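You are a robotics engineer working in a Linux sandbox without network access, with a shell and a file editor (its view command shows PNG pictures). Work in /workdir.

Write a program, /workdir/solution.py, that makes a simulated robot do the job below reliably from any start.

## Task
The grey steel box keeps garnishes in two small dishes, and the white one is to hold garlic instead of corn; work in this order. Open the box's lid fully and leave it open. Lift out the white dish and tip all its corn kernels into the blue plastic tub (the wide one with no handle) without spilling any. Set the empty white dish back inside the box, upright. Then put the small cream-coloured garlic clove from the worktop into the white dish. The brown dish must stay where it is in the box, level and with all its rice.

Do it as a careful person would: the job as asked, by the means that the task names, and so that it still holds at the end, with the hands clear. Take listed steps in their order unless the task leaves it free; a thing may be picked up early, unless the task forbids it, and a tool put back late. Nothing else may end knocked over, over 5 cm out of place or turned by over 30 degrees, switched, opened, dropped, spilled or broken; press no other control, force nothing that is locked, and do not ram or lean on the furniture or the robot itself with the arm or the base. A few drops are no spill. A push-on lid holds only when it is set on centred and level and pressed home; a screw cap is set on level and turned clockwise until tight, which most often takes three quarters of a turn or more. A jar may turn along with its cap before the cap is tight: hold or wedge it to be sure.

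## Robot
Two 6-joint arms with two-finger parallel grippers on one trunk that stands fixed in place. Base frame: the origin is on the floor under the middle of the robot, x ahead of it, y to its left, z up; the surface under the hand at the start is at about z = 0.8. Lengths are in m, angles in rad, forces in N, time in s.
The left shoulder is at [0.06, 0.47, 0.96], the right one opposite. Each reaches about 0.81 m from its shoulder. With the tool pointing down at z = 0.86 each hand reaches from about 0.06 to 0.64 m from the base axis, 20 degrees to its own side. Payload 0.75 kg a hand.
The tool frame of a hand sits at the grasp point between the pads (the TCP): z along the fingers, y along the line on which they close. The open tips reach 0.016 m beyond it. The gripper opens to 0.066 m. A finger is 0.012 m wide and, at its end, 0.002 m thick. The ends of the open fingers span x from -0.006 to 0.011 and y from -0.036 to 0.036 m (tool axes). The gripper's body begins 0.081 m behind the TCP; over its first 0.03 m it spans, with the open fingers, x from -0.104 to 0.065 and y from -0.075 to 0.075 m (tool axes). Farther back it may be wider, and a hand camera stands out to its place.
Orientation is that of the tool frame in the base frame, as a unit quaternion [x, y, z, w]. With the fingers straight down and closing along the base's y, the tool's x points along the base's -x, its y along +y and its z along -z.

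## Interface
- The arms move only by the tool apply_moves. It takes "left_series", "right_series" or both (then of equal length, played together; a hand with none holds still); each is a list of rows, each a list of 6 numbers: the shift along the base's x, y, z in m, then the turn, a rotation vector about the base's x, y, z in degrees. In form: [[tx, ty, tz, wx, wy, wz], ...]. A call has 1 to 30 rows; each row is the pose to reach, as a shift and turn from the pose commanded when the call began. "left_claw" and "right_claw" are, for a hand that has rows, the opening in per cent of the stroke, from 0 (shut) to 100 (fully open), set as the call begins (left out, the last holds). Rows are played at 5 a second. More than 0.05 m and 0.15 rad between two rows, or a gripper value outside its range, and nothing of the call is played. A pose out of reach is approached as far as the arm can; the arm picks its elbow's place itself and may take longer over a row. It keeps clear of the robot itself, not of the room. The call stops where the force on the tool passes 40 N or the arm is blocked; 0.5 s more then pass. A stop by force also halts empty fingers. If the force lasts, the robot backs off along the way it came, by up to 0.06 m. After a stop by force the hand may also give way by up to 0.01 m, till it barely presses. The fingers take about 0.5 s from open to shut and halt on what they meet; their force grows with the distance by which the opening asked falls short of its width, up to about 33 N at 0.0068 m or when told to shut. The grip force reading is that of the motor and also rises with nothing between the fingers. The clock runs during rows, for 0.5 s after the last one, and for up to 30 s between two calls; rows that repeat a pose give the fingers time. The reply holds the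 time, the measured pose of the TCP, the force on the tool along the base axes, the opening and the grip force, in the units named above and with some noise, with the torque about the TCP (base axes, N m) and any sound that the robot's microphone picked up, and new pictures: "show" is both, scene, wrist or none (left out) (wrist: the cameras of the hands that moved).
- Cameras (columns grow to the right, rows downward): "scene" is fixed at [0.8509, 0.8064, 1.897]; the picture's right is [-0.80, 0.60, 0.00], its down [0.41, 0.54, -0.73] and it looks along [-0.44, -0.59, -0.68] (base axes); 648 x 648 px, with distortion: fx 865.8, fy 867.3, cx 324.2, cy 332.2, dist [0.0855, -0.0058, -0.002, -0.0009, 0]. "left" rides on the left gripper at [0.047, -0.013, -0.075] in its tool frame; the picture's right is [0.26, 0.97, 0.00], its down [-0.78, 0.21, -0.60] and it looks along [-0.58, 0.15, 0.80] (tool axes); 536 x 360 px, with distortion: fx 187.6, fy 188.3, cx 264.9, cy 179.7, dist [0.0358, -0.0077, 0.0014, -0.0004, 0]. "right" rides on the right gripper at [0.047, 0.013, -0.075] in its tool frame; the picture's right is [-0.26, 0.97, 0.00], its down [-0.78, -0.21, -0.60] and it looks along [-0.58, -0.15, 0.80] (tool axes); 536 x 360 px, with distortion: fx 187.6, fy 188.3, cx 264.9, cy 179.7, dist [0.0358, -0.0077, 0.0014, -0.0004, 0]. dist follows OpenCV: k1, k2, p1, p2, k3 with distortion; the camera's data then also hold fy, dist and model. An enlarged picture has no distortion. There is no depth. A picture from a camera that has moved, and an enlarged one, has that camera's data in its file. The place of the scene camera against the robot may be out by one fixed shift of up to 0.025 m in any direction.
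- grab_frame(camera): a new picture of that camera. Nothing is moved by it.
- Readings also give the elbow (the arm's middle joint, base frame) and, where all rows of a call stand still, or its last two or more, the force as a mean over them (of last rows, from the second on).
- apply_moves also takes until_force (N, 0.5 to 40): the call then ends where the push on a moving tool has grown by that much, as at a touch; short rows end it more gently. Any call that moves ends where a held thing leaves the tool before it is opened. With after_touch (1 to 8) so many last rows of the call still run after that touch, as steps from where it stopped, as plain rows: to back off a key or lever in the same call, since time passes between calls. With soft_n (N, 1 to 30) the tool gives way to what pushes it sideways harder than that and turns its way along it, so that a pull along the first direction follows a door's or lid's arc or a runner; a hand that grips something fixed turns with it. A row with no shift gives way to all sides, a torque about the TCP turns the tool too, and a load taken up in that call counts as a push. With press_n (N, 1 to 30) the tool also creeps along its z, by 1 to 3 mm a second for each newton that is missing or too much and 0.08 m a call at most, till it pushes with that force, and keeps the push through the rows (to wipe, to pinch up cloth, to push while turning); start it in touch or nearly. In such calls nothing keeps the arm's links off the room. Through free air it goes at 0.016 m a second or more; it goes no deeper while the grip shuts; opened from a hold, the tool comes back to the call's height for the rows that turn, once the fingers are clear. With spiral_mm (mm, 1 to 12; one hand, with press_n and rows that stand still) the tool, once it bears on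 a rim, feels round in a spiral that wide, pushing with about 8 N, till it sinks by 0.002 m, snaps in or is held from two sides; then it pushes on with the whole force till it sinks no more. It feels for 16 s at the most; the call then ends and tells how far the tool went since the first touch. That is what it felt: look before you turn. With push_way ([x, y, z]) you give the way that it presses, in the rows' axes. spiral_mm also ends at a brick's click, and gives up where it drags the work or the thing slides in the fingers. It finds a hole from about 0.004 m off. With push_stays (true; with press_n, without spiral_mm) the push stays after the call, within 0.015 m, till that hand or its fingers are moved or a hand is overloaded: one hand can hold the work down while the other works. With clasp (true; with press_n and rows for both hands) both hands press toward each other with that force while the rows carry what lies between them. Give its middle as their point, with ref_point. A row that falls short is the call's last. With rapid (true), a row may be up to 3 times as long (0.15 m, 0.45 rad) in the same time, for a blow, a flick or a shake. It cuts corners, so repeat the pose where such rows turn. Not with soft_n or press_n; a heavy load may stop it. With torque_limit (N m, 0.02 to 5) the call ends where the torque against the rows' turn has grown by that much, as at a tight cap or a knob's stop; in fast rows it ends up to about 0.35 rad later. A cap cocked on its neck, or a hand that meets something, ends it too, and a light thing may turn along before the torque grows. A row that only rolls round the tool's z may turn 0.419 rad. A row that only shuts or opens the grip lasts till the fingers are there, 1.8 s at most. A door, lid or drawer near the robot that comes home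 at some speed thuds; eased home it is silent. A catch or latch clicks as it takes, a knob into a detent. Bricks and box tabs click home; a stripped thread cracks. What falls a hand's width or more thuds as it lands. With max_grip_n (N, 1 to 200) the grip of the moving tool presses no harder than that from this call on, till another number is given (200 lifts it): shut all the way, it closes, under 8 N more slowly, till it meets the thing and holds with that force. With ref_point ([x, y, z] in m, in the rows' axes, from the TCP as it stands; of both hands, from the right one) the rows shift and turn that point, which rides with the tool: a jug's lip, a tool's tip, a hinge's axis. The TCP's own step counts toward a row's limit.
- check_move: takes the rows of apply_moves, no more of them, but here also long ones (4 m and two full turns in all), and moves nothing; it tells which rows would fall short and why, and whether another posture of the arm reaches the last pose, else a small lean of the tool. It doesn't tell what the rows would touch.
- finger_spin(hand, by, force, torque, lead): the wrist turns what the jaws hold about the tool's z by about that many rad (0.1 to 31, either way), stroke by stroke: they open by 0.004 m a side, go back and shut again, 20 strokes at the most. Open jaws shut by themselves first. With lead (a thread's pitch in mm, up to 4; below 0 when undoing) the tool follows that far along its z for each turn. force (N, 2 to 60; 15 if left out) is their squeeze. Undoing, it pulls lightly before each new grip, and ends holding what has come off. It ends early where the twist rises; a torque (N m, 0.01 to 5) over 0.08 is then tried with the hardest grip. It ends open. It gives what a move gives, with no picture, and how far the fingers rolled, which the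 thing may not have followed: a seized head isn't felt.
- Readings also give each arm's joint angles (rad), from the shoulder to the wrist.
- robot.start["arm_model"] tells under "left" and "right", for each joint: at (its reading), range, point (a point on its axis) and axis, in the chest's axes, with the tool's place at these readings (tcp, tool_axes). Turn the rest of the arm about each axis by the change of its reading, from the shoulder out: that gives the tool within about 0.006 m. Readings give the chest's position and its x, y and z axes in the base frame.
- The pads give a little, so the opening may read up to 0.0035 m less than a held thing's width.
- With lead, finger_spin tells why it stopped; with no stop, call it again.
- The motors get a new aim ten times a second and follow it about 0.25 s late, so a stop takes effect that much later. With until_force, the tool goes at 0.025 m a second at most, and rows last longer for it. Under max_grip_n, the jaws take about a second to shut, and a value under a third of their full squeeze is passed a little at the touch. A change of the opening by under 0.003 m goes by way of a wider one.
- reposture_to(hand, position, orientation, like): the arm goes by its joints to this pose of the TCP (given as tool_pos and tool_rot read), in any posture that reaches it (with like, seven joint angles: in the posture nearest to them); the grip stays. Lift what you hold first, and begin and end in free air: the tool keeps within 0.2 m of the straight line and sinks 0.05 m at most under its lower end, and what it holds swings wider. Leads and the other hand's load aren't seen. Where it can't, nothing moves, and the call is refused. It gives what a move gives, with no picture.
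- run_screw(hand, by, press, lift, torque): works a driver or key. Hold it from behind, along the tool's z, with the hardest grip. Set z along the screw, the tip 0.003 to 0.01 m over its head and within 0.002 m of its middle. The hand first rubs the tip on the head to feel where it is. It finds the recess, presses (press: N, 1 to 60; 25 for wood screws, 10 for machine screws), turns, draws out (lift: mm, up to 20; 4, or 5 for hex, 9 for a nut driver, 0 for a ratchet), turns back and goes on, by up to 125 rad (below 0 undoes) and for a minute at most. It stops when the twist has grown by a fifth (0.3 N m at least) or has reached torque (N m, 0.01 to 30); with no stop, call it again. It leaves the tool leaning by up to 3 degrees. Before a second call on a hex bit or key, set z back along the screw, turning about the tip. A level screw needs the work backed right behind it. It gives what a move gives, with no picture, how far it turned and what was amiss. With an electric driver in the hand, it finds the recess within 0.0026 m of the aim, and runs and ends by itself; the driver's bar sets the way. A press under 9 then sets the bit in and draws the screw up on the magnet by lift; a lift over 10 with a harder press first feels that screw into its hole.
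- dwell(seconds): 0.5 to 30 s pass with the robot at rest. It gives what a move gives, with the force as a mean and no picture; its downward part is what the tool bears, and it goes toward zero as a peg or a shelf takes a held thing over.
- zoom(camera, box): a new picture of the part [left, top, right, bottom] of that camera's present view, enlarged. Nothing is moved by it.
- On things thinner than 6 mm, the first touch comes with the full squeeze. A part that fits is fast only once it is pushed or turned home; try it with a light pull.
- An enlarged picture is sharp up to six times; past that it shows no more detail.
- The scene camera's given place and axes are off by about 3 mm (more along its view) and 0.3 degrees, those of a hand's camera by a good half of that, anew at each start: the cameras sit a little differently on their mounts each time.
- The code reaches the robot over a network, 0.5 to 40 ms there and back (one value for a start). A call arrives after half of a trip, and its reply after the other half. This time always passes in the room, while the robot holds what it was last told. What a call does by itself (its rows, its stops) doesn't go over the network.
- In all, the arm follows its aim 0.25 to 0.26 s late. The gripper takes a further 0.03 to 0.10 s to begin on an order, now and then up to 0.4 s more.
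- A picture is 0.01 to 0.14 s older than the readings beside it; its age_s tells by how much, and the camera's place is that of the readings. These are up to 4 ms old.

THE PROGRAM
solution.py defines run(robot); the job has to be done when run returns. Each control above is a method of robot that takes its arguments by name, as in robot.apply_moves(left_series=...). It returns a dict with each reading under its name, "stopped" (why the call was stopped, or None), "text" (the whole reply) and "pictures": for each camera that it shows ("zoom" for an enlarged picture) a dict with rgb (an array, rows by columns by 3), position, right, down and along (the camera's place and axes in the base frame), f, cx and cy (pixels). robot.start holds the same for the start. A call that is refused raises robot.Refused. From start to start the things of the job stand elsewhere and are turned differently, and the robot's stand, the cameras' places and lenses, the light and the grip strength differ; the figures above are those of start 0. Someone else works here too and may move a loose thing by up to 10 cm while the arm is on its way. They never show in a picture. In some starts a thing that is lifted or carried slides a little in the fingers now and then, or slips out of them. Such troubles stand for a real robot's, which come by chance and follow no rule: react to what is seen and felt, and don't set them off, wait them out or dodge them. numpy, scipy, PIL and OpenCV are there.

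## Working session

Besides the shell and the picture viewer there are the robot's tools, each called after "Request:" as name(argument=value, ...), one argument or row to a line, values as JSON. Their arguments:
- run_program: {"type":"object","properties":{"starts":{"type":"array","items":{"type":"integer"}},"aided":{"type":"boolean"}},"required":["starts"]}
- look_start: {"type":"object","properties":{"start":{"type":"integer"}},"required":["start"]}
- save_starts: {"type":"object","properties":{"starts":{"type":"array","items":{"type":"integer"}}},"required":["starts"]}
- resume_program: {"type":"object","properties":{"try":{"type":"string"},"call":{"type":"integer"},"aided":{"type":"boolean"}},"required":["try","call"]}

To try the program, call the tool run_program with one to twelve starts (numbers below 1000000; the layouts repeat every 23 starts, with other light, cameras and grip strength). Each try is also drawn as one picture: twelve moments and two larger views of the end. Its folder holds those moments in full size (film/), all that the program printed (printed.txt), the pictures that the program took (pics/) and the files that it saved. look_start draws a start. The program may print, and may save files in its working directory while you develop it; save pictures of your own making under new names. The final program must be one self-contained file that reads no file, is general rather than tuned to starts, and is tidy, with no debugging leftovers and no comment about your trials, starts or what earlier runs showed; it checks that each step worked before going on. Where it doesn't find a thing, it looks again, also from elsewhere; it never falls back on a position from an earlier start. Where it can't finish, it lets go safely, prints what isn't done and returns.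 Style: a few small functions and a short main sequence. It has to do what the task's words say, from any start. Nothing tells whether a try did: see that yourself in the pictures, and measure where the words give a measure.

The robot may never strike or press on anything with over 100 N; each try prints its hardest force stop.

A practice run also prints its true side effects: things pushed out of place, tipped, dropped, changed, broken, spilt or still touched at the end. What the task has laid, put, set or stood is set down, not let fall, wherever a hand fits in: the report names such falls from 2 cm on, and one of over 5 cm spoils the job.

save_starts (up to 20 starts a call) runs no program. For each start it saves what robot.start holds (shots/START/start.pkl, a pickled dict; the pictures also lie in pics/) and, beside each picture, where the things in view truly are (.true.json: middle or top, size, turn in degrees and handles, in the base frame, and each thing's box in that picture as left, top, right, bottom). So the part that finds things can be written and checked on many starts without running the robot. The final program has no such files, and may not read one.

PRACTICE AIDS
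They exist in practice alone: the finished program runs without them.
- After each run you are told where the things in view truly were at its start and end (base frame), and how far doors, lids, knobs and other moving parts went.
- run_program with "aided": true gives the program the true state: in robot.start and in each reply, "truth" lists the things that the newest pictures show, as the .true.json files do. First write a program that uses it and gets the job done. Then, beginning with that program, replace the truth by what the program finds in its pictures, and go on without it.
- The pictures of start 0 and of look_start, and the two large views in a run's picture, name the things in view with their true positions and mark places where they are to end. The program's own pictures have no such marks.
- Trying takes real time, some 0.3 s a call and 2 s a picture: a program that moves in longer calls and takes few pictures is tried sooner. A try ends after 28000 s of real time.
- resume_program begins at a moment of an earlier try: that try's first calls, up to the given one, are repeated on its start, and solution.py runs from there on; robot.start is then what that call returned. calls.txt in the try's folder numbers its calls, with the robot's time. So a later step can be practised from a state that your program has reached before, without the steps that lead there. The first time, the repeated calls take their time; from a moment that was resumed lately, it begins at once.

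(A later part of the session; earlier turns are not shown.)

View /tmp/a.png

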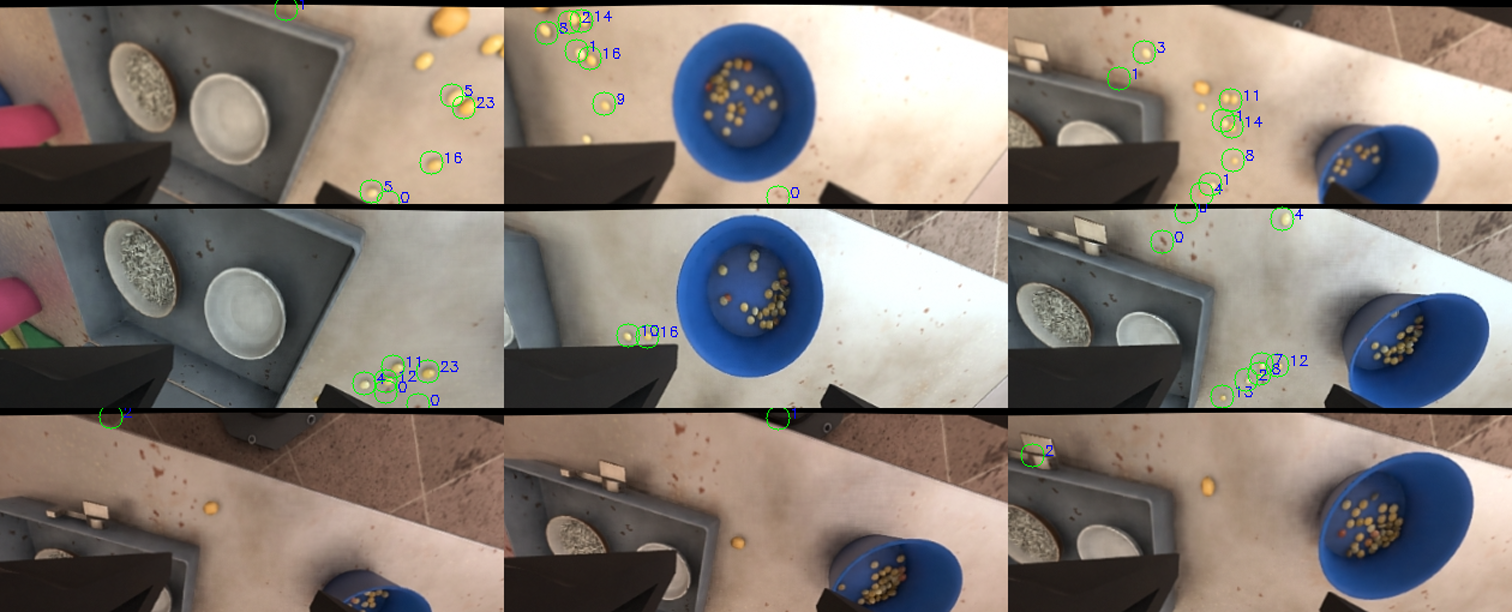

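```bash
cd /workdir && cmp solution.py dev/core_043.py && echo same && wc -l solution.py && ls && cat dev/e38.py 2>/dev/null || cat e38.py
```

```text
same
834 solution.py
dev
pics
runs
shots
solution.py
start0
tab.py
import sys,glob,cv2,numpy as np
run=sys.argv[1]
ims=[]
for d in sorted(glob.glob(f'../runs/{run}_start*')):
    f=sorted(glob.glob(d+'/film/*.png'))[-1]
    im=cv2.imread(f); 
    im=cv2.resize(im,(480,480),interpolation=cv2.INTER_AREA) if im.shape[0]!=480 else im
    cv2.putText(im,d[-3:],(4,22),0,.8,(0,255,0),2,cv2.LINE_AA); ims.append(im)
for k in range(0,len(ims),6):
    part=ims[k:k+6]
    while len(part)<6: part.append(np.zeros_like(ims[0]))
    cv2.imwrite(f'/tmp/end{k//6}.png',np.vstack([np.hstack(part[:3]),np.hstack(part[3:])]))
print(cv2.imread(f).shape)
```

```bash
cd /workdir && cat solution.py | sed -n 1,420p
```

```text
"""Open the steel box, tip the white dish's corn into the blue tub, and put the garlic in the dish.

The hand cameras find each thing by fitting its known outline to the picture. Places are kept as
the hand that looked reads them, so that the arm's own errors cancel in the move that follows.
A pose is [x, y, z, heading, lean, roll] in m and degrees: the fingers lean from straight down
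toward the heading, and roll about their own axis.
"""
from collections import namedtuple
from contextlib import suppress
from itertools import product
from operator import itemgetter
from types import SimpleNamespace

import cv2
import numpy as np
from numpy.linalg import norm
from scipy.optimize import minimize
from scipy.spatial.transform import Rotation

WORKTOP = 0.8
BOX_HALF = np.array([0.09, 0.125])
BOX_FLOOR, BOX_WALL, BOX_TOP = 0.004, 0.065, 0.08
HINGE = np.array([0.09, 0.0, BOX_WALL])
HANDLE = np.array([-0.04, 0.0, 0.106])
DISH_RADIUS, DISH_HEIGHT, DISH_OFF_MIDDLE = 0.0422, 0.03, 0.057
TUB_RADIUS, TUB_FOOT_RADIUS, TUB_HEIGHT = 0.0665, 0.047, 0.09

ARM_LENGTH, WRIST_TO_TCP, FULL_OPENING = 0.606, 0.2, 0.066
EASY_SPAN, WORKING_SPAN, LONGEST_SPAN = 0.555, 0.584, 0.595
STAND_EDGE, STAND_TOP = 0.19, 0.835
TRAVEL_HEIGHT = 0.96
LIFT, CARRY = 0.085, 0.14
TRIES = 8
THINNEST_GRIP = 0.0008
DISH_WALL_SLOPE = 18
PINCH_RADIUS, PINCH_ABOVE_RIM, PINCH_OPENING, WIDE_PINCH = 0.0405, 0.003, 0.021, 0.034
GARLIC_MIDDLE, GARLIC_OPENING, DISH_BOTTOM = 0.007, 0.036, 0.006
PADS = np.array([0.002, 0.0, 0.009])
POUR = [(15, 0.06, 0.08), (45, 0.03, 0.04), (78, 0.008, 0.02), (122, 0.008, 0.015)]


class Failure(Exception):
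    """A step could not be done."""


# ---------------------------------------------------------------- geometry

def about(axis, degrees):
    return Rotation.from_euler(axis, degrees, degrees=True)


def orientation(pose):
    return about("ZYZ", np.transpose([pose[3], 180 - pose[4], pose[5]]))


def direction(degrees):
    return np.array([np.cos(np.radians(degrees)), np.sin(np.radians(degrees)), 0.0])


def bearing(vector):
    return np.degrees(np.arctan2(vector[1], vector[0]))


def up(height):
    return np.array([0.0, 0.0, height])


def rings(*layers):
    """Points on level circles, each given as (radius, height)."""
    return np.array([r * direction(a) + up(z) for r, z in layers for a in range(0, 360, 10)])


def finger(side, width):
    """Corners of one finger in the tool frame."""
    return np.array([[0.002 + x * min(0.006 + 0.3 * back, 0.022), side * (width / 2 + y * (0.003 + 0.34 * back)),
                      0.016 - back] for back in np.linspace(0, 0.076, 9) for x in (-1, 1) for y in (0, 1)])


# ---------------------------------------------------------------- seeing

def grey_paint(r, g, b):
    glare = np.maximum(b - 0.2, 0)
    return np.where(b - r > 0.55, 0, np.clip(b - r - glare, 0, 0.3))


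def blue(r, g, b):
    return np.clip(b - r - 0.3, 0, 0.8)


def pale(r, g, b):
    return np.clip(r - 1.5 * np.clip(b - r - 0.1, 0, 0.3), -1.2, 0.1)


def bright_line(r, g, b):
    ridge = cv2.morphologyEx((r + g + b) / 3, cv2.MORPH_TOPHAT, np.ones((7, 7)))
    return cv2.GaussianBlur(np.minimum(ridge / 0.06, 1), (0, 0), 1)


def yellow(r, g, b):
    return np.clip(g - b - 0.7 * np.abs(r - g - 0.1), 0, 0.6)


def yellow_outside_tub(r, g, b):
    tub = np.uint8(blue(r, g, b) > 0.3)
    for outline in cv2.findContours(tub, cv2.RETR_EXTERNAL, cv2.CHAIN_APPROX_SIMPLE)[0]:
        cv2.fillConvexPoly(tub, cv2.convexHull(outline), 1)
    return yellow(r, g, b) * (1 - tub)


Thing = namedtuple("Thing", "name shape colour contrast foot step height_slack", defaults=[0.008])
BOX = Thing("the box", np.array(list(product(*zip(-BOX_HALF, BOX_HALF), (0, BOX_TOP)))),
            grey_paint, 0.1, WORKTOP, 0.02)
TUB = Thing("the tub", rings((TUB_FOOT_RADIUS, 0), (TUB_RADIUS, TUB_HEIGHT)), blue, 0.3, WORKTOP, 0.02)
DISH = Thing("the white dish", rings((0.02, 0.002), (0.035, 0.016), (DISH_RADIUS, DISH_HEIGHT - 0.001)),
             pale, 0.4, WORKTOP + BOX_FLOOR, 0.012)
DISH_IN_TUB = DISH._replace(contrast=0.36)
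DISH_ON_WORKTOP = DISH._replace(colour=bright_line, contrast=0.29, foot=WORKTOP)
CORN = Thing("the corn", rings((0.028, 0.015)), yellow, 0.1, WORKTOP + BOX_FLOOR, 0.01)
GARLIC = Thing("the garlic", rings((0.004, 0.001), (0.0076, 0.004), (0.0087, 0.007), (0.0076, 0.0105), (0.004, 0.0135)),
               yellow_outside_tub, 0.18, WORKTOP, 0.006, 0.0007)


def spots(near, within, step, height, allowed):
    """The points of a level grid round a place that pass a test, if one is given."""
    xs, ys = (middle + np.arange(-half, half + 1e-6, step) for middle, half in zip(near, np.broadcast_to(within, 2)))
    return np.array([spot for spot in np.array(list(product(xs, ys, [height]))) if allowed is None or allowed(spot)])


class View:
    """One picture of a hand camera, without distortion, and the part that the hand leaves free."""

    def __init__(self, picture, tcp, hidden):
        self.lens = np.array([[picture["f"], 0, picture["cx"]], [0, picture["fy"], picture["cy"]], [0, 0, 1]])
        self.axes = np.array([picture["right"], picture["down"], picture["along"]])
        self.eye, self.tcp = np.array(picture["position"]), tcp
        rgb = cv2.undistort(np.float32(picture["rgb"]) + 4, self.lens, np.array(picture["dist"]))
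        self.tone = np.log(cv2.GaussianBlur(np.maximum(rgb, 4), (0, 0), 0.7))
        blocked = np.uint8(rgb.min(axis=2) < 3.9)
        for body in hidden:
            cv2.fillConvexPoly(blocked, cv2.convexHull(np.int32(self.pixels(body))), 1)
        self.free = cv2.dilate(blocked, np.ones((9, 9))) == 0

    def pixels(self, points):
        seen = (points - self.eye) @ (self.lens @ self.axes).T
        return np.float32(seen[:, :2] / np.maximum(seen[:, 2:], 0.005))

    def worktop_tone(self):
        """The worktop's colour, from the warmer of the pixels that it may fill."""
        grid = np.array(list(product(np.arange(0.26, 0.55, 0.005), np.arange(-0.4, 0.5, 0.005), [WORKTOP])))
        u, v = np.int32(self.pixels(grid)).T
        inside = (u >= 0) & (v >= 0) & (u < self.free.shape[1]) & (v < self.free.shape[0])
        u, v = u[inside], v[inside]
        tones = self.tone[v, u][self.free[v, u]]
        warmth = tones[:, 0] - tones[:, 2]
        return np.median(tones[warmth > np.percentile(warmth, 70)], axis=0)

    def summer(self, values):
        """A function that gives the sum of the values, and the free area, within a convex outline."""
        layers = np.dstack([values * self.free, self.free])
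        totals = np.pad(np.cumsum(layers, axis=1, dtype=float), ((0, 0), (1, 0), (0, 0)))

        def total(outline):
            hull = cv2.convexHull(outline)[:, 0]
            hull = np.roll(hull, -hull[:, 1].argmin(), axis=0)
            low = hull[:, 1].argmax()
            rows = np.arange(max(int(np.ceil(hull[0, 1])), 0), min(int(hull[low, 1]) + 1, len(totals)))
            ends = []
            for side in (hull[:low + 1], np.vstack([hull[:1], hull[:low - 1:-1]])):
                at = np.clip(np.interp(rows, side[:, 1], side[:, 0]) + 0.5, 0, totals.shape[1] - 1.001)
                k, part = at.astype(int), at[:, None] % 1
                ends.append((totals[rows, k] * (1 - part) + totals[rows, k + 1] * part).sum(axis=0))
            return ends[0] - ends[1]
        return total

    def contrast(self, total, points):
        """Mean value inside an outline and in a band round it; None where too little is in view."""
        outline = self.pixels(points)
        middle = outline.mean(axis=0)
        inner, outer = total(outline), total(middle + 1.35 * (outline - middle))
        band = outer - inner
        if inner[1] < np.clip(0.3 * cv2.contourArea(cv2.convexHull(outline)), 20, 8000) or band[1] < 0.12 * inner[1]:
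            return None
        return inner[0] / inner[1], band[0] / band[1]

    def fit(self, thing, total, start, yaw):
        """Slide, turn and tilt the thing's outline until it best covers the thing in the picture."""
        middle = thing.shape.mean(axis=0)
        sight = (start + middle - self.eye) / (self.eye - start - middle)[2]
        slack = np.array([0.04, 0.04, thing.height_slack, 0.2, 0.05, 0.05])
        weight = 0.1 * np.sqrt(total(self.pixels(thing.shape + start))[1])

        def placed(x):
            """The outline's points as seen, and the foot's place with the hand's tilt error taken out."""
            tilt = Rotation.from_rotvec([x[4], x[5], 0])
            centre = start + middle + [x[0], x[1], 0] - x[2] * sight
            points = centre + (tilt * Rotation.from_rotvec(up(np.radians(yaw) + x[3]))).apply(thing.shape - middle)
            return points, self.tcp + tilt.inv().apply(centre - self.tcp) - middle

        def cost(x):
            points, foot = placed(x)
            return weight * np.sum((np.r_[foot - start, x[3:]] / slack) ** 2) - total(self.pixels(points))[0]

        x = np.zeros(6)
        for size in (0.6, -0.4, 0.2):
            corners = np.vstack([x, x + size * np.diag([thing.step, thing.step, *slack[2:]])])
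            x = minimize(cost, x, method="Nelder-Mead", options=dict(initial_simplex=corners, maxfev=350)).x
        points, foot = placed(x)
        return np.r_[foot, yaw + np.degrees(x[3])], points

    def find_rim(self, thing, values, candidates):
        """Find a dish that has the worktop's colour by the bright line of its rim."""
        layers = np.float32(np.dstack([values * self.free, self.free]))

        def along(radius):
            ring = self.pixels(np.vstack(candidates[:, None] + rings((radius, DISH_HEIGHT))))
            return cv2.remap(layers, ring.reshape(len(candidates), -1, 2), None, cv2.INTER_LINEAR).mean(axis=1).T

        (on_rim, in_view), (round_it, _) = along(DISH_RADIUS - 0.001), along(DISH_RADIUS + 0.006)
        scores = (on_rim - round_it) / np.maximum(in_view, 0.67)
        return np.r_[candidates[scores.argmax()], 0] if scores.max() > thing.contrast else None

    def find(self, thing, near, within, allowed=None):
        """[x, y, z, yaw] of the middle of the thing's foot, or None if it is not seen near there."""
        values = thing.colour(*self.tone.transpose(2, 0, 1))
        if thing is DISH_ON_WORKTOP:
            return self.find_rim(thing, values, spots(near, within, 0.002, thing.foot, allowed))
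        total = self.summer(values)
        best, start, levels = 0, None, None
        for spot in spots(near, within, thing.step, thing.foot, allowed):
            means = self.contrast(total, thing.shape + spot)
            if means and means[0] - means[1] > best:
                best, start, levels = means[0] - means[1], spot, means
        if best < thing.contrast / 2:
            return None
        evidence = self.summer(np.clip((values - np.mean(levels)) / (best / 2), -1, 1))
        place, points = self.fit(thing, evidence, start, near[3] if len(near) > 3 else 0)
        means = self.contrast(total, points)
        stands_out = means and means[0] - means[1] > thing.contrast
        return place if stands_out and norm(place[:3] - start) < 0.012 + thing.shape[:, 0].max() else None

    def yellow_area(self, vessel, margin):
        """How much of a vessel's inside is yellower than the rest of it by the margin, in square metres."""
        inside = np.zeros(self.free.shape, np.uint8)
        outline = self.pixels(rings((0.036, DISH_HEIGHT)) + vessel[:3])
        cv2.fillConvexPoly(inside, cv2.convexHull(np.int32(outline)), 1)
        tones = self.tone[(inside > 0) & self.free]
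        if not tones.size:
            raise Failure("the fingers hide what is to be checked")
        tint = (tones[:, 0] + tones[:, 1]) / 2 - tones[:, 2]
        return np.pi * 0.036 ** 2 * np.sum(tint > np.percentile(tint, 25) + margin) / inside.sum()


# ---------------------------------------------------------------- planning

def shifted(pose, shift):
    return pose + np.r_[shift, 0, 0, 0]


def drawn_back(pose, distance):
    return shifted(pose, orientation(pose).apply([0, 0, -distance]))


def raised(pose, height):
    return shifted(pose, up(height))


def padded(pose):
    """The pose that has the middle of the fingers' pads where the given one has the TCP."""
    return shifted(pose, -orientation(pose).apply(PADS))


def in_box(box, point):
    """A point given in the box's own frame, in the base frame."""
    return box[:3] + about("z", box[3]).apply(point)


def path(poses, step):
    """The rows that lead from the first pose through the others."""
    rows = []
    for a, b in zip(poses, poses[1:]):
        count = max(norm(b[:3] - a[:3]) / step, np.abs(b[3:] - a[3:]).sum() / 8, 1)
        rows += list(np.linspace(a, b, int(np.ceil(count)) + 1)[1:])
    return rows


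def gripper(width):
    """Points on the fingers, the rail, the camera mounts and the wrist, in the tool frame."""
    rail = product((-0.03, 0, 0.03), np.linspace(-0.075, 0.075, 11), (-0.081, -0.12))
    mounts = product(np.linspace(-0.104, 0.065, 12), (-0.03, 0, 0.03), (-0.081, -0.12))
    wrist = rings((0.045, -0.16), (0.045, -0.2), (0.045, -0.24))[::3]
    return np.vstack([finger(-1, width), finger(1, width), list(rail), list(mounts), wrist])


def outside(points, low, high):
    gap = np.maximum(np.array(low) - points, points - high)
    return norm(np.maximum(gap, 0), axis=1) + np.minimum(gap.max(axis=1), 0)


def room_in_tub(pose, body, tub):
    """The least distance from the body to the wall of the tub that it reaches into."""
    points = orientation(pose).apply(body) + pose[:3] - tub[:3]
    wall = np.interp(points[:, 2], (0, TUB_HEIGHT), (TUB_FOOT_RADIUS, TUB_RADIUS)) - 0.002
    return np.maximum(wall - norm(points[:, :2], axis=1), points[:, 2] - TUB_HEIGHT).min()


def clearance(poses, body, box, vessels):
    """The least distance from the body to the open box, the things behind it, the stand and round vessels."""
    points = np.vstack([orientation(pose).apply(body) + pose[:3] for pose in poses])
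    local = about("z", -box[3]).apply(points - box[:3])
    beyond = outside(local[:, :2], -BOX_HALF, BOX_HALF)
    walls = max((np.maximum(one_side, local[:, 2] - BOX_WALL) for one_side in (beyond, -beyond - 0.003)), key=np.min)
    hook = outside(local, [-0.104, -0.055, -1], [-0.09, 0, 0.05])
    hook_grip = outside(local, [-0.122, -0.017, -1], [-0.09, 0.017, 0.043])
    behind = outside(local, [BOX_HALF[0], -1, 0], [1, 1, 0.25])
    stand = outside(points, [-1, -1, 0], [STAND_EDGE, 1, STAND_TOP])
    rounds = [np.maximum(norm(points[:, :2] - place[:2], axis=1) - thing.shape[:, 0].max(),
                         points[:, 2] - place[2] - thing.shape[:, 2].max()) for thing, place in vessels]
    return np.min([walls, hook, hook_grip, behind, stand, *rounds])


# ---------------------------------------------------------------- one arm

class Hand:
    """One arm with its gripper and camera."""

    def __init__(self, robot, side):
        self.robot, self.side = robot, side
        self.shoulder = np.add(robot.start["arm_model"][side]["point"][1], robot.start["chest position"])
        self.outward = np.sign(self.shoulder[1])
        self.read(robot.start)
        self.pose, self.commanded = np.r_[self.position, 0, 0, 0], self.rotation
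        self.white = None
        self.load = None
        self.berth = None

    def read(self, reply):
        self.position = np.array(reply[self.side + "_tool_pos"])
        self.rotation = Rotation.from_quat(reply[self.side + "_tool_rot"])
        self.width, self.squeeze = reply[self.side + "_grip_width"], reply[self.side + "_gripper_force"]

    def span(self, pose):
        """The line from the shoulder to the wrist."""
        return drawn_back(pose, WRIST_TO_TCP)[:3] - self.shoulder

    def reaches(self, *poses):
        """Whether the arm can take these poses well inside its length and its wrist's ranges."""
        poses = np.array(poses)
        tool = orientation(poses.T)
        span = poses[:, :3] - tool.apply(up(WRIST_TO_TCP)) - self.shoulder
        length = norm(span, axis=1)
        if length.max() > WORKING_SPAN or length.min() < 0.23:
            return False
        slope = np.degrees(np.arcsin(span[:, 2] / length) - np.arccos(length / ARM_LENGTH))
        wrist = about("ZY", np.c_[bearing(span.T), 90 - slope]).inv() * tool
        twist, bend, spin = np.abs(wrist.as_euler("ZYZ", degrees=True)).T
        return twist.max() < 130 and bend.min() > 15 and bend.max() < 120 and spin.max() < 165

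    def drawn_in(self, pose, length):
        """The pose, shifted on the level so that the arm need not stretch beyond the length."""
        span = self.span(pose)
        excess = norm(span[:2]) - np.sqrt(length ** 2 - span[2] ** 2)
        return shifted(pose, -max(excess, 0) * direction(bearing(span)))

    def play(self, rows, **options):
        """Play rows in one call. Returns how many were done, and what stopped the rest."""
        series, turn = [], self.commanded
        for row in rows:
            wanted = (orientation(row) * turn.inv()).as_rotvec()
            turn = Rotation.from_rotvec(wanted * 0.145 / max(norm(wanted), 0.145)) * turn
            series.append([*(row - self.pose)[:3], *(turn * self.commanded.inv()).as_rotvec(degrees=True)])
        try:
            reply = self.robot.apply_moves(**{self.side + "_series": np.array(series).tolist()}, **options)
        except self.robot.Refused as refusal:
            raise Failure(f"a move was refused ({refusal})") from refusal
        self.read(reply)
        if not reply["stopped"] and "out of reach" not in reply["text"]:
            self.pose, self.commanded = rows[-1], turn
            return len(rows), None
        done = np.argmin([norm(row[:3] - self.position) + 0.2 * (orientation(row) * self.rotation.inv()).magnitude()
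                          for row in rows])
        self.pose, self.commanded = np.r_[self.position, rows[done][3:]], self.rotation
        if "left the tool" in reply["text"]:
            self.load = None
            raise Failure(f"what the {self.side} hand held slipped out")
        return done, reply["stopped"] or "out of reach"

    def claw(self, opening):
        return {} if opening is None else {self.side + "_claw": 100 * opening / FULL_OPENING}

    def move(self, *poses, step=0.03, opening=None):
        """Go through the poses. The joints' friction can pass for a touch, so it takes several stops to end it."""
        rows = [self.drawn_in(row, LONGEST_SPAN) for row in path([self.pose, *poses], step)]
        stops = 0
        while rows:
            done, trouble = self.play(rows[:22], **self.claw(opening))
            rows = rows[done:]
            if trouble:
                stops, rows = stops + 1, path([self.pose, *rows], step)
            if stops > 3:
                raise Failure(f"the {self.side} hand was held up ({trouble})")

    def glide(self, pose, way=None):
        """Come down on a line, along the fingers if no way is given, in short steps that each make up
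        for the soft arm's straying. A touch ends it and is eased. Returns the height that is left."""
        way = orientation(pose).apply(up(1)) if way is None else way
        free_lead = self.pose[:3] - self.position
        for _ in range(25):
            rest, height = (pose[:3] - self.position) @ way, self.position[2]
            if rest < 0.001:
                break
            step = min(np.clip(0.3 * rest, 0.0035, 0.012), rest)
            _, stopped = self.play([shifted(pose, self.pose[:3] - self.position - (rest - step) * way)])
            lead = self.pose[:3] - self.position
            if not stopped and (self.position[2] - height) / way[2] > 0.7 * step:
                free_lead = lead
            elif stopped or (lead - free_lead)[2] / way[2] > (1.7 if rest < 0.02 else 2.7) * step:
                self.play([np.r_[self.position + free_lead + up(0.002), pose[3:]]])
                break
        return self.position[2] - pose[2]
```

```bash
cd /workdir && cat solution.py | sed -n 420,840p
```

```text
    def grip(self, opening, force=200):
        self.play([self.pose] * (5 if force > 8 else 10), max_grip_n=force, **self.claw(opening))

    def hold(self, points, berth):
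        """Note the held thing: points round it, as seen from the TCP at the pose where it can be set down."""
        self.load, self.berth = orientation(berth).inv().apply(points - berth[:3]), berth

    def release(self):
        self.grip(max(self.width + 0.01, 0.018))
        self.load = None
        self.move(raised(self.pose, LIFT), step=0.015)

    def set_down(self):
        self.move(raised(self.berth, CARRY), raised(self.berth, 0.08), step=0.02)
        for _ in range(2):
            if self.glide(raised(self.berth, -0.003), way=up(-1)) < 0.012:
                break
        self.release()

    def fingertips(self):
        """The height of the lowest point of the fingers."""
        return self.position[2] + self.rotation.apply(gripper(self.width))[:, 2].min()

    def travel(self, pose, opening=None):
        """Go to a pose by way of a height that clears the tub and the box."""
        ends = [self.drawn_in(raised(p, max(TRAVEL_HEIGHT - p[2], 0)), EASY_SPAN) for p in (self.pose, pose)]
        self.move(*ends, pose, opening=opening)

    def park(self):
        self.travel(np.array([0.3, 0.38 * self.outward, 1.1, -20 * self.outward, 0, 0]))

    def vantage(self, point, distance):
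        """The most upright pose that points the fingers at a point from a distance, with the arm at ease."""
        heading = bearing(point - self.shoulder)
        poses = [drawn_back(np.r_[point, heading, lean, heading], distance) for lean in range(0, 65, 5)]
        return next((pose for pose in poses if self.reaches(pose) and norm(self.span(pose)) < EASY_SPAN), poses[-1])

    def look(self):
        picture = self.robot.grab_frame(camera=self.side)["pictures"][self.side]
        parts = [finger(-1, self.width), finger(1, self.width)] + ([] if self.load is None else [self.load])
        view = View(picture, self.position, [self.rotation.apply(p) + self.position for p in parts])
        if self.white is None:
            self.white = view.worktop_tone()
        view.tone -= self.white
        return view

    def search(self, thing, near, within, distance, views=5, allowed=None):
        """Look for a thing from above where it should be, and if need be from round about."""
        for dx, dy in ((0, 0), (-0.06, 0), (0.07, 0), (-0.03, 0.12), (-0.03, -0.12))[:views]:
            point = np.array([near[0] + dx, near[1] + dy, thing.foot + thing.shape[:, 2].max()])
            self.travel(self.vantage(point, distance))
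            if self.load is None and self.width < FULL_OPENING - 0.005:
                self.grip(FULL_OPENING)
            place = self.look().find(thing, near, within, allowed)
            if place is not None:
                return place
        raise Failure(f"{thing.name} was not found")

    def home_in(self, thing, place, offset, opening=None, distances=(0.085, 0.05, 0.028)):
        """Approach a pose that is fixed to a thing, and look for the thing again from each distance."""
        self.travel(drawn_back(shifted(offset, place[:3]), distances[0]), opening=opening)
        for distance in distances:
            if distance < distances[0]:
                self.glide(drawn_back(shifted(offset, place[:3]), distance))
            seen = self.look().find(thing, place, 3 * thing.step)
            if seen is None or norm(seen[:2] - place[:2]) > 0.035:
                raise Failure(f"{thing.name} is no longer where it was")
            place = seen
        return place


# ---------------------------------------------------------------- the lid

def on_lid(box, point, angle):
    """Where a point, given in the box's frame with the lid shut, is with the lid opened by the angle."""
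    return in_box(box, HINGE + about("y", angle).apply(point - HINGE))


def at_handle(box, angle):
    return drawn_back(np.r_[on_lid(box, HANDLE, angle), 90 + box[3], 25, 0], 0.004)


def under_lid(box, angle):
    return np.r_[on_lid(box, HINGE + [-0.14, 0.08, 0], angle), box[3] - 28, 57, 0]


def take_handle(hand, box):
    """Grip the lid's handle. Returns the box's place as this grip gives it."""
    seen = hand.search(BOX, box, 0.12, 0.22)
    seen = hand.home_in(BOX, seen, shifted(at_handle(seen, 0), -seen[:3]), distances=[0.08])
    if norm(seen[:2] - box[:2]) > 0.035:
        raise Failure("the box is no longer where it was")
    hand.move(drawn_back(at_handle(seen, 0), 0.04), opening=0.04)
    hand.glide(at_handle(seen, 0))
    hand.grip(0, force=15)
    if not 0.002 < hand.width < 0.014:
        raise Failure("the lid's handle was missed")
    return seen + np.r_[hand.position - at_handle(seen, 0)[:3], 0]


def open_lid(left, right, job):
    """The right hand raises the lid by its handle, then the left one swings it over from beneath."""
    job.box = left.search(BOX, left.search(BOX, [0.43, -0.1], 0.16, 0.24), 0.04, 0.2)
    left.park()
    box = take_handle(right, job.box)
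    arc = [at_handle(box, angle) for angle in range(0, 49, 4)]
    entry = under_lid(job.box, 30)
    right.move(*arc[1:])
    if right.width < 0.002:
        raise Failure("the lid's handle slipped out")
    left.move(shifted(entry, [-0.08, 0.06, 0.1]), shifted(entry, [-0.05, 0.02, 0.01]), opening=0)
    left.move(entry, under_lid(job.box, 36), step=0.015)
    right.grip(0.025)
    right.move(shifted(right.pose, [0.01, -0.02, 0.05]))
    right.park()
    left.move(*[under_lid(job.box, angle) for angle in np.linspace(36, 91, 16)[1:]])
    left.move(shifted(left.pose, [-0.12, 0.04, 0.04]), opening=FULL_OPENING)
    corn = left.search(CORN, in_box(job.box, [0, 0.03, 0]), (0.06, 0.11), 0.19)
    note_home(job, left.search(DISH, corn, 0.024, 0.15))


def note_home(job, dish):
    """Take the white dish's place as its own, and place the box and the brown dish by it."""
    to_middle = about("z", job.box[3]).apply([0, np.sign(job.box[1] - dish[1]) * DISH_OFF_MIDDLE, 0])
    job.home = dish
    job.box = np.r_[dish[:3] + to_middle - up(BOX_FLOOR), job.box[3]]
    job.brown_dish = dish[:3] + 2 * to_middle


# ---------------------------------------------------------------- the corn

def best_of(options, what):
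    """The entry with the highest merit among (merit, entry) pairs."""
    if not options:
        raise Failure(f"{what} is out of reach")
    return max(options, key=itemgetter(0))[1]


def plan_pinch(hand, job):
    """A pose, relative to the foot of the dish at its place, with one finger inside the rim and one outside."""
    toward = bearing(job.home[:3] - hand.shoulder)
    body = gripper(PINCH_OPENING)
    options = []
    for aside, lean, veer in product(range(-24, 20, 8), range(12, 36, 3), (-15, 0, 15, 30)):
        side, heading = 180 + hand.outward * aside, toward + hand.outward * veer
        rim = PINCH_RADIUS * direction(side) + up(DISH_HEIGHT + PINCH_ABOVE_RIM)
        pinch = np.r_[rim, heading, lean, heading + hand.outward * (90 - aside)]
        pose = shifted(pinch, job.home[:3])
        if hand.reaches(pose, raised(pose, 0.05)):
            room = clearance([pose], body, job.box, [(TUB, job.tub)])
            wall_slope = -lean * np.cos(np.radians(heading - side))
            options.append((min(room, job.pinch_room) - 0.0004 * abs(wall_slope - DISH_WALL_SLOPE), pinch))
    return best_of(options, DISH.name)


def adapted_pinches(hand, pinch, opening, job):
    """The pinch, turned and rocked to fit where the dish has fallen, as (merit, pose). The pads rock the dish along."""
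    straight = pinch[5] - pinch[3] + bearing(job.dish[:3] - hand.shoulder)
    pads = pinch[:3] + orientation(pinch).apply(PADS)
    body = gripper(opening)
    in_tub = job.dish_seen_as is DISH_IN_TUB
    for turn, rock in product(straight + np.arange(-150, 151, 15), range(-40, 41, 5)):
        heading, pitch, roll = (about("z", turn) * orientation(pinch) * about("x", rock)).as_euler("ZYZ", degrees=True)
        heading -= 360 * np.round((heading - roll - pinch[3] + pinch[5] - turn) / 360)
        offset = padded(np.r_[about("z", turn).apply(pads), heading, 180 - pitch, roll])
        pose = shifted(offset, job.dish[:3])
        if hand.reaches(pose, raised(pose, 0.05)):
            room = clearance([pose], body, job.box, [(DISH, job.brown_dish)] + ([] if in_tub else [(TUB, job.tub)]))
            room = min(room, room_in_tub(pose, body, job.tub)) if in_tub else room
            if room > -0.002:
                yield min(room, 0.008) - 0.0002 * abs(rock) - 0.00001 * abs(turn), offset


def plan_dish(left, right, job):
    """The hand for the dish, its pinch at the dish's own place, its pinch where the dish is, and its opening."""
    if norm(job.dish[:2] - job.home[:2]) < 0.009:
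        pinch = plan_pinch(left, job)
        return left, pinch, pinch, PINCH_OPENING
    opening = WIDE_PINCH if job.dish_seen_as is DISH_ON_WORKTOP else PINCH_OPENING
    options = []
    for hand, bonus in ((left, 0.005), (right, 0)):
        pinch = plan_pinch(hand, job)
        options += [(merit + bonus, (hand, pinch, offset, opening))
                    for merit, offset in adapted_pinches(hand, pinch, opening, job)]
    return best_of(options, DISH.name)


def take_dish(hand, pinch, offset, opening, job):
    """Lift the dish by its rim."""
    seen = hand.home_in(job.dish_seen_as, job.dish, offset, opening)
    if hand.glide(shifted(offset, seen[:3])) > 0.005:
        job.pinch_room += 0.005
        raise Failure("the fingers did not get down to the dish")
    hand.grip(0)
    if not THINNEST_GRIP < hand.width < 0.014:
        raise Failure("the dish's rim was missed")
    home = (job.home + seen - job.dish)[:3]
    hand.hold(DISH.shape * [1.15, 1.15, 1] + home, shifted(pinch, home))
    hand.move(raised(hand.pose, CARRY), step=0.012)


def pouring_poses(pinch, tub, heading):
    """Poses that tip the held dish about its far lip over the middle of the tub."""
    lip = orientation(pinch).inv().apply(DISH_RADIUS * direction(pinch[3]) + up(DISH_HEIGHT) - pinch[:3])
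    poses = []
    for tip, ahead, height in POUR:
        pose = np.r_[tub[:3] + ahead * direction(heading) + up(TUB_HEIGHT + height), heading, pinch[4] - tip, pinch[5]]
        poses.append(shifted(pose, -orientation(pose).apply(lip)))
    return poses


def plan_pour(hand, pinch, job):
    """The direction in which the dish is tipped with the most room."""
    straight = pinch[5] + bearing(job.tub[:3] - hand.shoulder)
    body = gripper(0.004)
    options = []
    for heading in straight + np.arange(-160, 161, 5):
        poses = pouring_poses(pinch, job.tub, heading)
        if hand.reaches(*poses):
            way = path([hand.pose, poses[0]], 0.02)[::2]
            room = min(clearance(path(poses, 0.03), body, job.box, [(TUB, job.tub)]),
                       clearance(way, np.vstack([body, hand.load]), job.box, [(TUB, job.tub)]))
            options.append((min(room, 0.025) - 0.00005 * abs(heading - hand.pose[3]), heading))
    return best_of(options, TUB.name)


def tub_stays(hand, job):
    """Look at the tub again, and tell whether it still stands where it did."""
    seen = hand.look().find(TUB, job.tub, 0.12)
    if seen is None:
        raise Failure("the tub is no longer where it was")
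    moved, job.tub = norm(seen[:2] - job.tub[:2]), seen
    return moved < 0.02


def pour(hand, pinch, job):
    for _ in range(4):
        heading = plan_pour(hand, pinch, job)
        hand.move(pouring_poses(pinch, job.tub, heading)[0], step=0.02)
        if tub_stays(hand, job):
            break
    else:
        raise Failure("the tub does not stand still")
    *tipping, tipped = pouring_poses(pinch, job.tub, heading)
    hand.move(*tipping, step=0.02)
    hand.move(*[tipped + [0, 0, 0, 0, swing, 0] for swing in (0, 6, 0, 6, 0, 0, 0)], step=0.005)
    hand.move(*tipping[::-1])


def find_dish(hand, job):
    """Find the white dish upright in the box or, should it have fallen, in the tub or on the worktop."""
    def in_the_open(spot):
        return np.any(np.abs(spot[:2] - job.box[:2]) > BOX_HALF + 0.03) and norm(spot[:2] - job.tub[:2]) > 0.08

    places = [(DISH, job.home, 0.048, None), (DISH_IN_TUB, job.tub, 0.012, None),
              (DISH_ON_WORKTOP, (job.home + job.tub) / 2 - [0.04, 0, 0, 0], (0.132, 0.18), in_the_open)]
    for views, (thing, near, within, allowed) in product((1, 5), places):
        with suppress(Failure):
            job.dish, job.dish_seen_as = hand.search(thing, near, within, 0.15, views, allowed), thing
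            if job.dish[2] > DISH.foot - 0.016:
                return
    raise Failure("the white dish was not found standing upright")


def holds_corn(hand, job):
    find_dish(hand, job)
    return hand.look().yellow_area(job.dish, 0.15) > 15e-6


def corn_in_tub(hand, job):
    job.tub = hand.search(TUB, job.tub, 0.12, 0.15)
    return hand.look().yellow_area(job.tub, 0.4) > 300e-6


def empty_dish(left, right, job):
    """The left hand pours. The right one only puts back a dish that has fallen where the left one has no room."""
    job.tub = left.search(TUB, [0.4, 0.22], 0.2, 0.22)
    full = holds_corn(left, job)
    if full and job.dish_seen_as is DISH_ON_WORKTOP:
        print("Warning: the full dish has fallen on the worktop, so some corn may lie spilt")
    hand, pinch, offset, opening = plan_dish(left, right, job)
    if hand is right:
        left.park()
    take_dish(hand, pinch, offset, opening, job)
    if full and hand is left:
        pour(hand, pinch, job)
    hand.set_down()
    if hand is right:
        right.park()
    if holds_corn(left, job) or job.dish_seen_as is not DISH:
        raise Failure("the white dish is not back in the box and empty")
    if not corn_in_tub(left, job):
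        print("Not done: the corn has left the dish, but it is not in the tub")


# ---------------------------------------------------------------- the garlic

def reach_options(hand, point, opening, box, vessels):
    """Poses with the fingers' pads at a point, as (merit, pose): roomy, upright and with level fingertips."""
    toward = bearing(point - hand.shoulder)
    body = gripper(opening)
    options = []
    for lean, veer, spin in product((0, 10, 20, 30, 40), range(-90, 91, 15), range(-120, 121, 15)):
        pose = padded(np.r_[point, toward + veer, lean, veer + spin])
        slant = abs(orientation(pose).apply([0, 1, 0])[2])
        if (lean or not veer) and slant < 0.26 and hand.reaches(pose, raised(pose, 0.05)):
            room = clearance([pose], body, box, vessels)
            stretch = max(norm(hand.span(pose)) + 0.03 - EASY_SPAN, 0)
            strain = 0.0002 * lean + 0.03 * slant + 0.3 * stretch + 0.00001 * abs(spin)
            options.append((min(2 * room, 0.018 + 0.5 * room, 0.03) - strain, pose))
    return options


def plan_garlic(hands, garlic, job):
    """The hand that best takes the garlic and brings it into the dish, and its two poses relative to them."""
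    vessels = [(TUB, job.tub), (DISH, job.brown_dish), (DISH, job.dish)]
    options = []
    for hand in hands:
        picks = reach_options(hand, garlic[:3] + up(GARLIC_MIDDLE), GARLIC_OPENING, job.box, vessels)
        drops = reach_options(hand, job.dish[:3] + up(DISH_BOTTOM + GARLIC_MIDDLE), 0.026, job.box, vessels[:2])
        if picks and drops:
            (pick_merit, pick), (drop_merit, drop) = (max(found, key=itemgetter(0)) for found in (picks, drops))
            plan = hand, shifted(pick, -garlic[:3]), shifted(drop, -job.dish[:3])
            options.append((2 * pick_merit + drop_merit, plan))
    return best_of(options, GARLIC.name)


def take_garlic(hand, garlic, pick):
    """Feel for the worktop with the garlic between the open fingers, see that it lies right, and lift it."""
    thing = GARLIC
    for _ in range(4):
        garlic = hand.home_in(thing, garlic, pick, GARLIC_OPENING)
        hand.glide(raised(shifted(pick, garlic[:3]), -0.01), way=up(-1))
        thing = GARLIC._replace(foot=np.clip(hand.fingertips(), WORKTOP - 0.006, WORKTOP + 0.006))
        garlic = hand.look().find(thing, garlic, 0.018)
        if garlic is None:
            raise Failure("the garlic is no longer where it was")
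        astray = garlic[:3] + up(GARLIC_MIDDLE) - hand.position - hand.rotation.apply(PADS)
        if np.all(np.abs(hand.rotation.inv().apply(astray)) < (0.004, 0.007, 0.0033)):
            break
        pick = shifted(pick, np.clip(astray / 2, -0.003, 0.003) * [1, 1, 0])
        hand.move(raised(hand.pose, LIFT))
    else:
        raise Failure("the fingers did not get round the garlic")
    hand.grip(0, force=7)
    if not 0.008 < hand.width < 0.026:
        raise Failure("the garlic was missed")
    hand.hold(GARLIC.shape + garlic[:3], np.r_[hand.position, pick[3:]])
    hand.move(raised(hand.pose, LIFT), step=0.015)
    if hand.width < 0.008:
        hand.load = None
        raise Failure("the garlic slipped out")


def garlic_in_dish(hand, job):
    job.dish = hand.search(DISH, job.dish, 0.036, 0.15)
    return hand.look().find(GARLIC._replace(foot=job.dish[2] + DISH_BOTTOM), job.dish, 0.024) is not None


def add_garlic(left, right, job):
    def in_the_open(spot):
        return all(norm(spot[:2] - place[:2]) > radius
                   for place, radius in ((job.tub, 0.055), (job.dish, 0.04), (job.brown_dish, 0.045)))

    if garlic_in_dish(left, job):
        return
    garlic = left.search(GARLIC, [0.34, 0.05], (0.13, 0.33), 0.25, allowed=in_the_open)
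    garlic = left.search(GARLIC, garlic, 0.03, 0.15, views=1, allowed=in_the_open)
    hand, pick, drop = plan_garlic((left, right), garlic, job)
    if hand is right:
        left.park()
        garlic = right.search(GARLIC, garlic, 0.03, 0.15, allowed=in_the_open)
    take_garlic(hand, garlic, pick)
    job.dish = hand.home_in(DISH, job.dish, drop, distances=(0.085, 0.042))
    for _ in range(2):
        if hand.glide(shifted(drop, job.dish[:3])) < 0.01:
            break
    hand.release()
    if not garlic_in_dish(hand, job):
        raise Failure("the garlic is not in the white dish")


# ---------------------------------------------------------------- the job

def withdraw(*hands):
    for hand in hands:
        with suppress(Failure):
            if hand.load is not None:
                hand.set_down()
        with suppress(Failure):
            if hand.squeeze > 3 and THINNEST_GRIP < hand.width < 0.05:
                hand.grip(max(hand.width + 0.012, 0.02))
            hand.load = None
            hand.park()


def run(robot):
    hands = Hand(robot, "left"), Hand(robot, "right")
    job = SimpleNamespace(pinch_room=0.011)
    steps = [(open_lid, "open the lid"), (empty_dish, "empty the white dish into the tub"),
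             (add_garlic, "put the garlic into the white dish")]
    withdraw(*hands)
    for number, (step, _) in enumerate(steps):
        for _ in range(TRIES):
            try:
                step(*hands, job)
                break
            except Failure as failure:
                print(f"Trouble: {failure}")
                withdraw(*hands)
        else:
            print("Not done:", "; ".join(name for _, name in steps[number:]))
            return
    withdraw(*hands)
```

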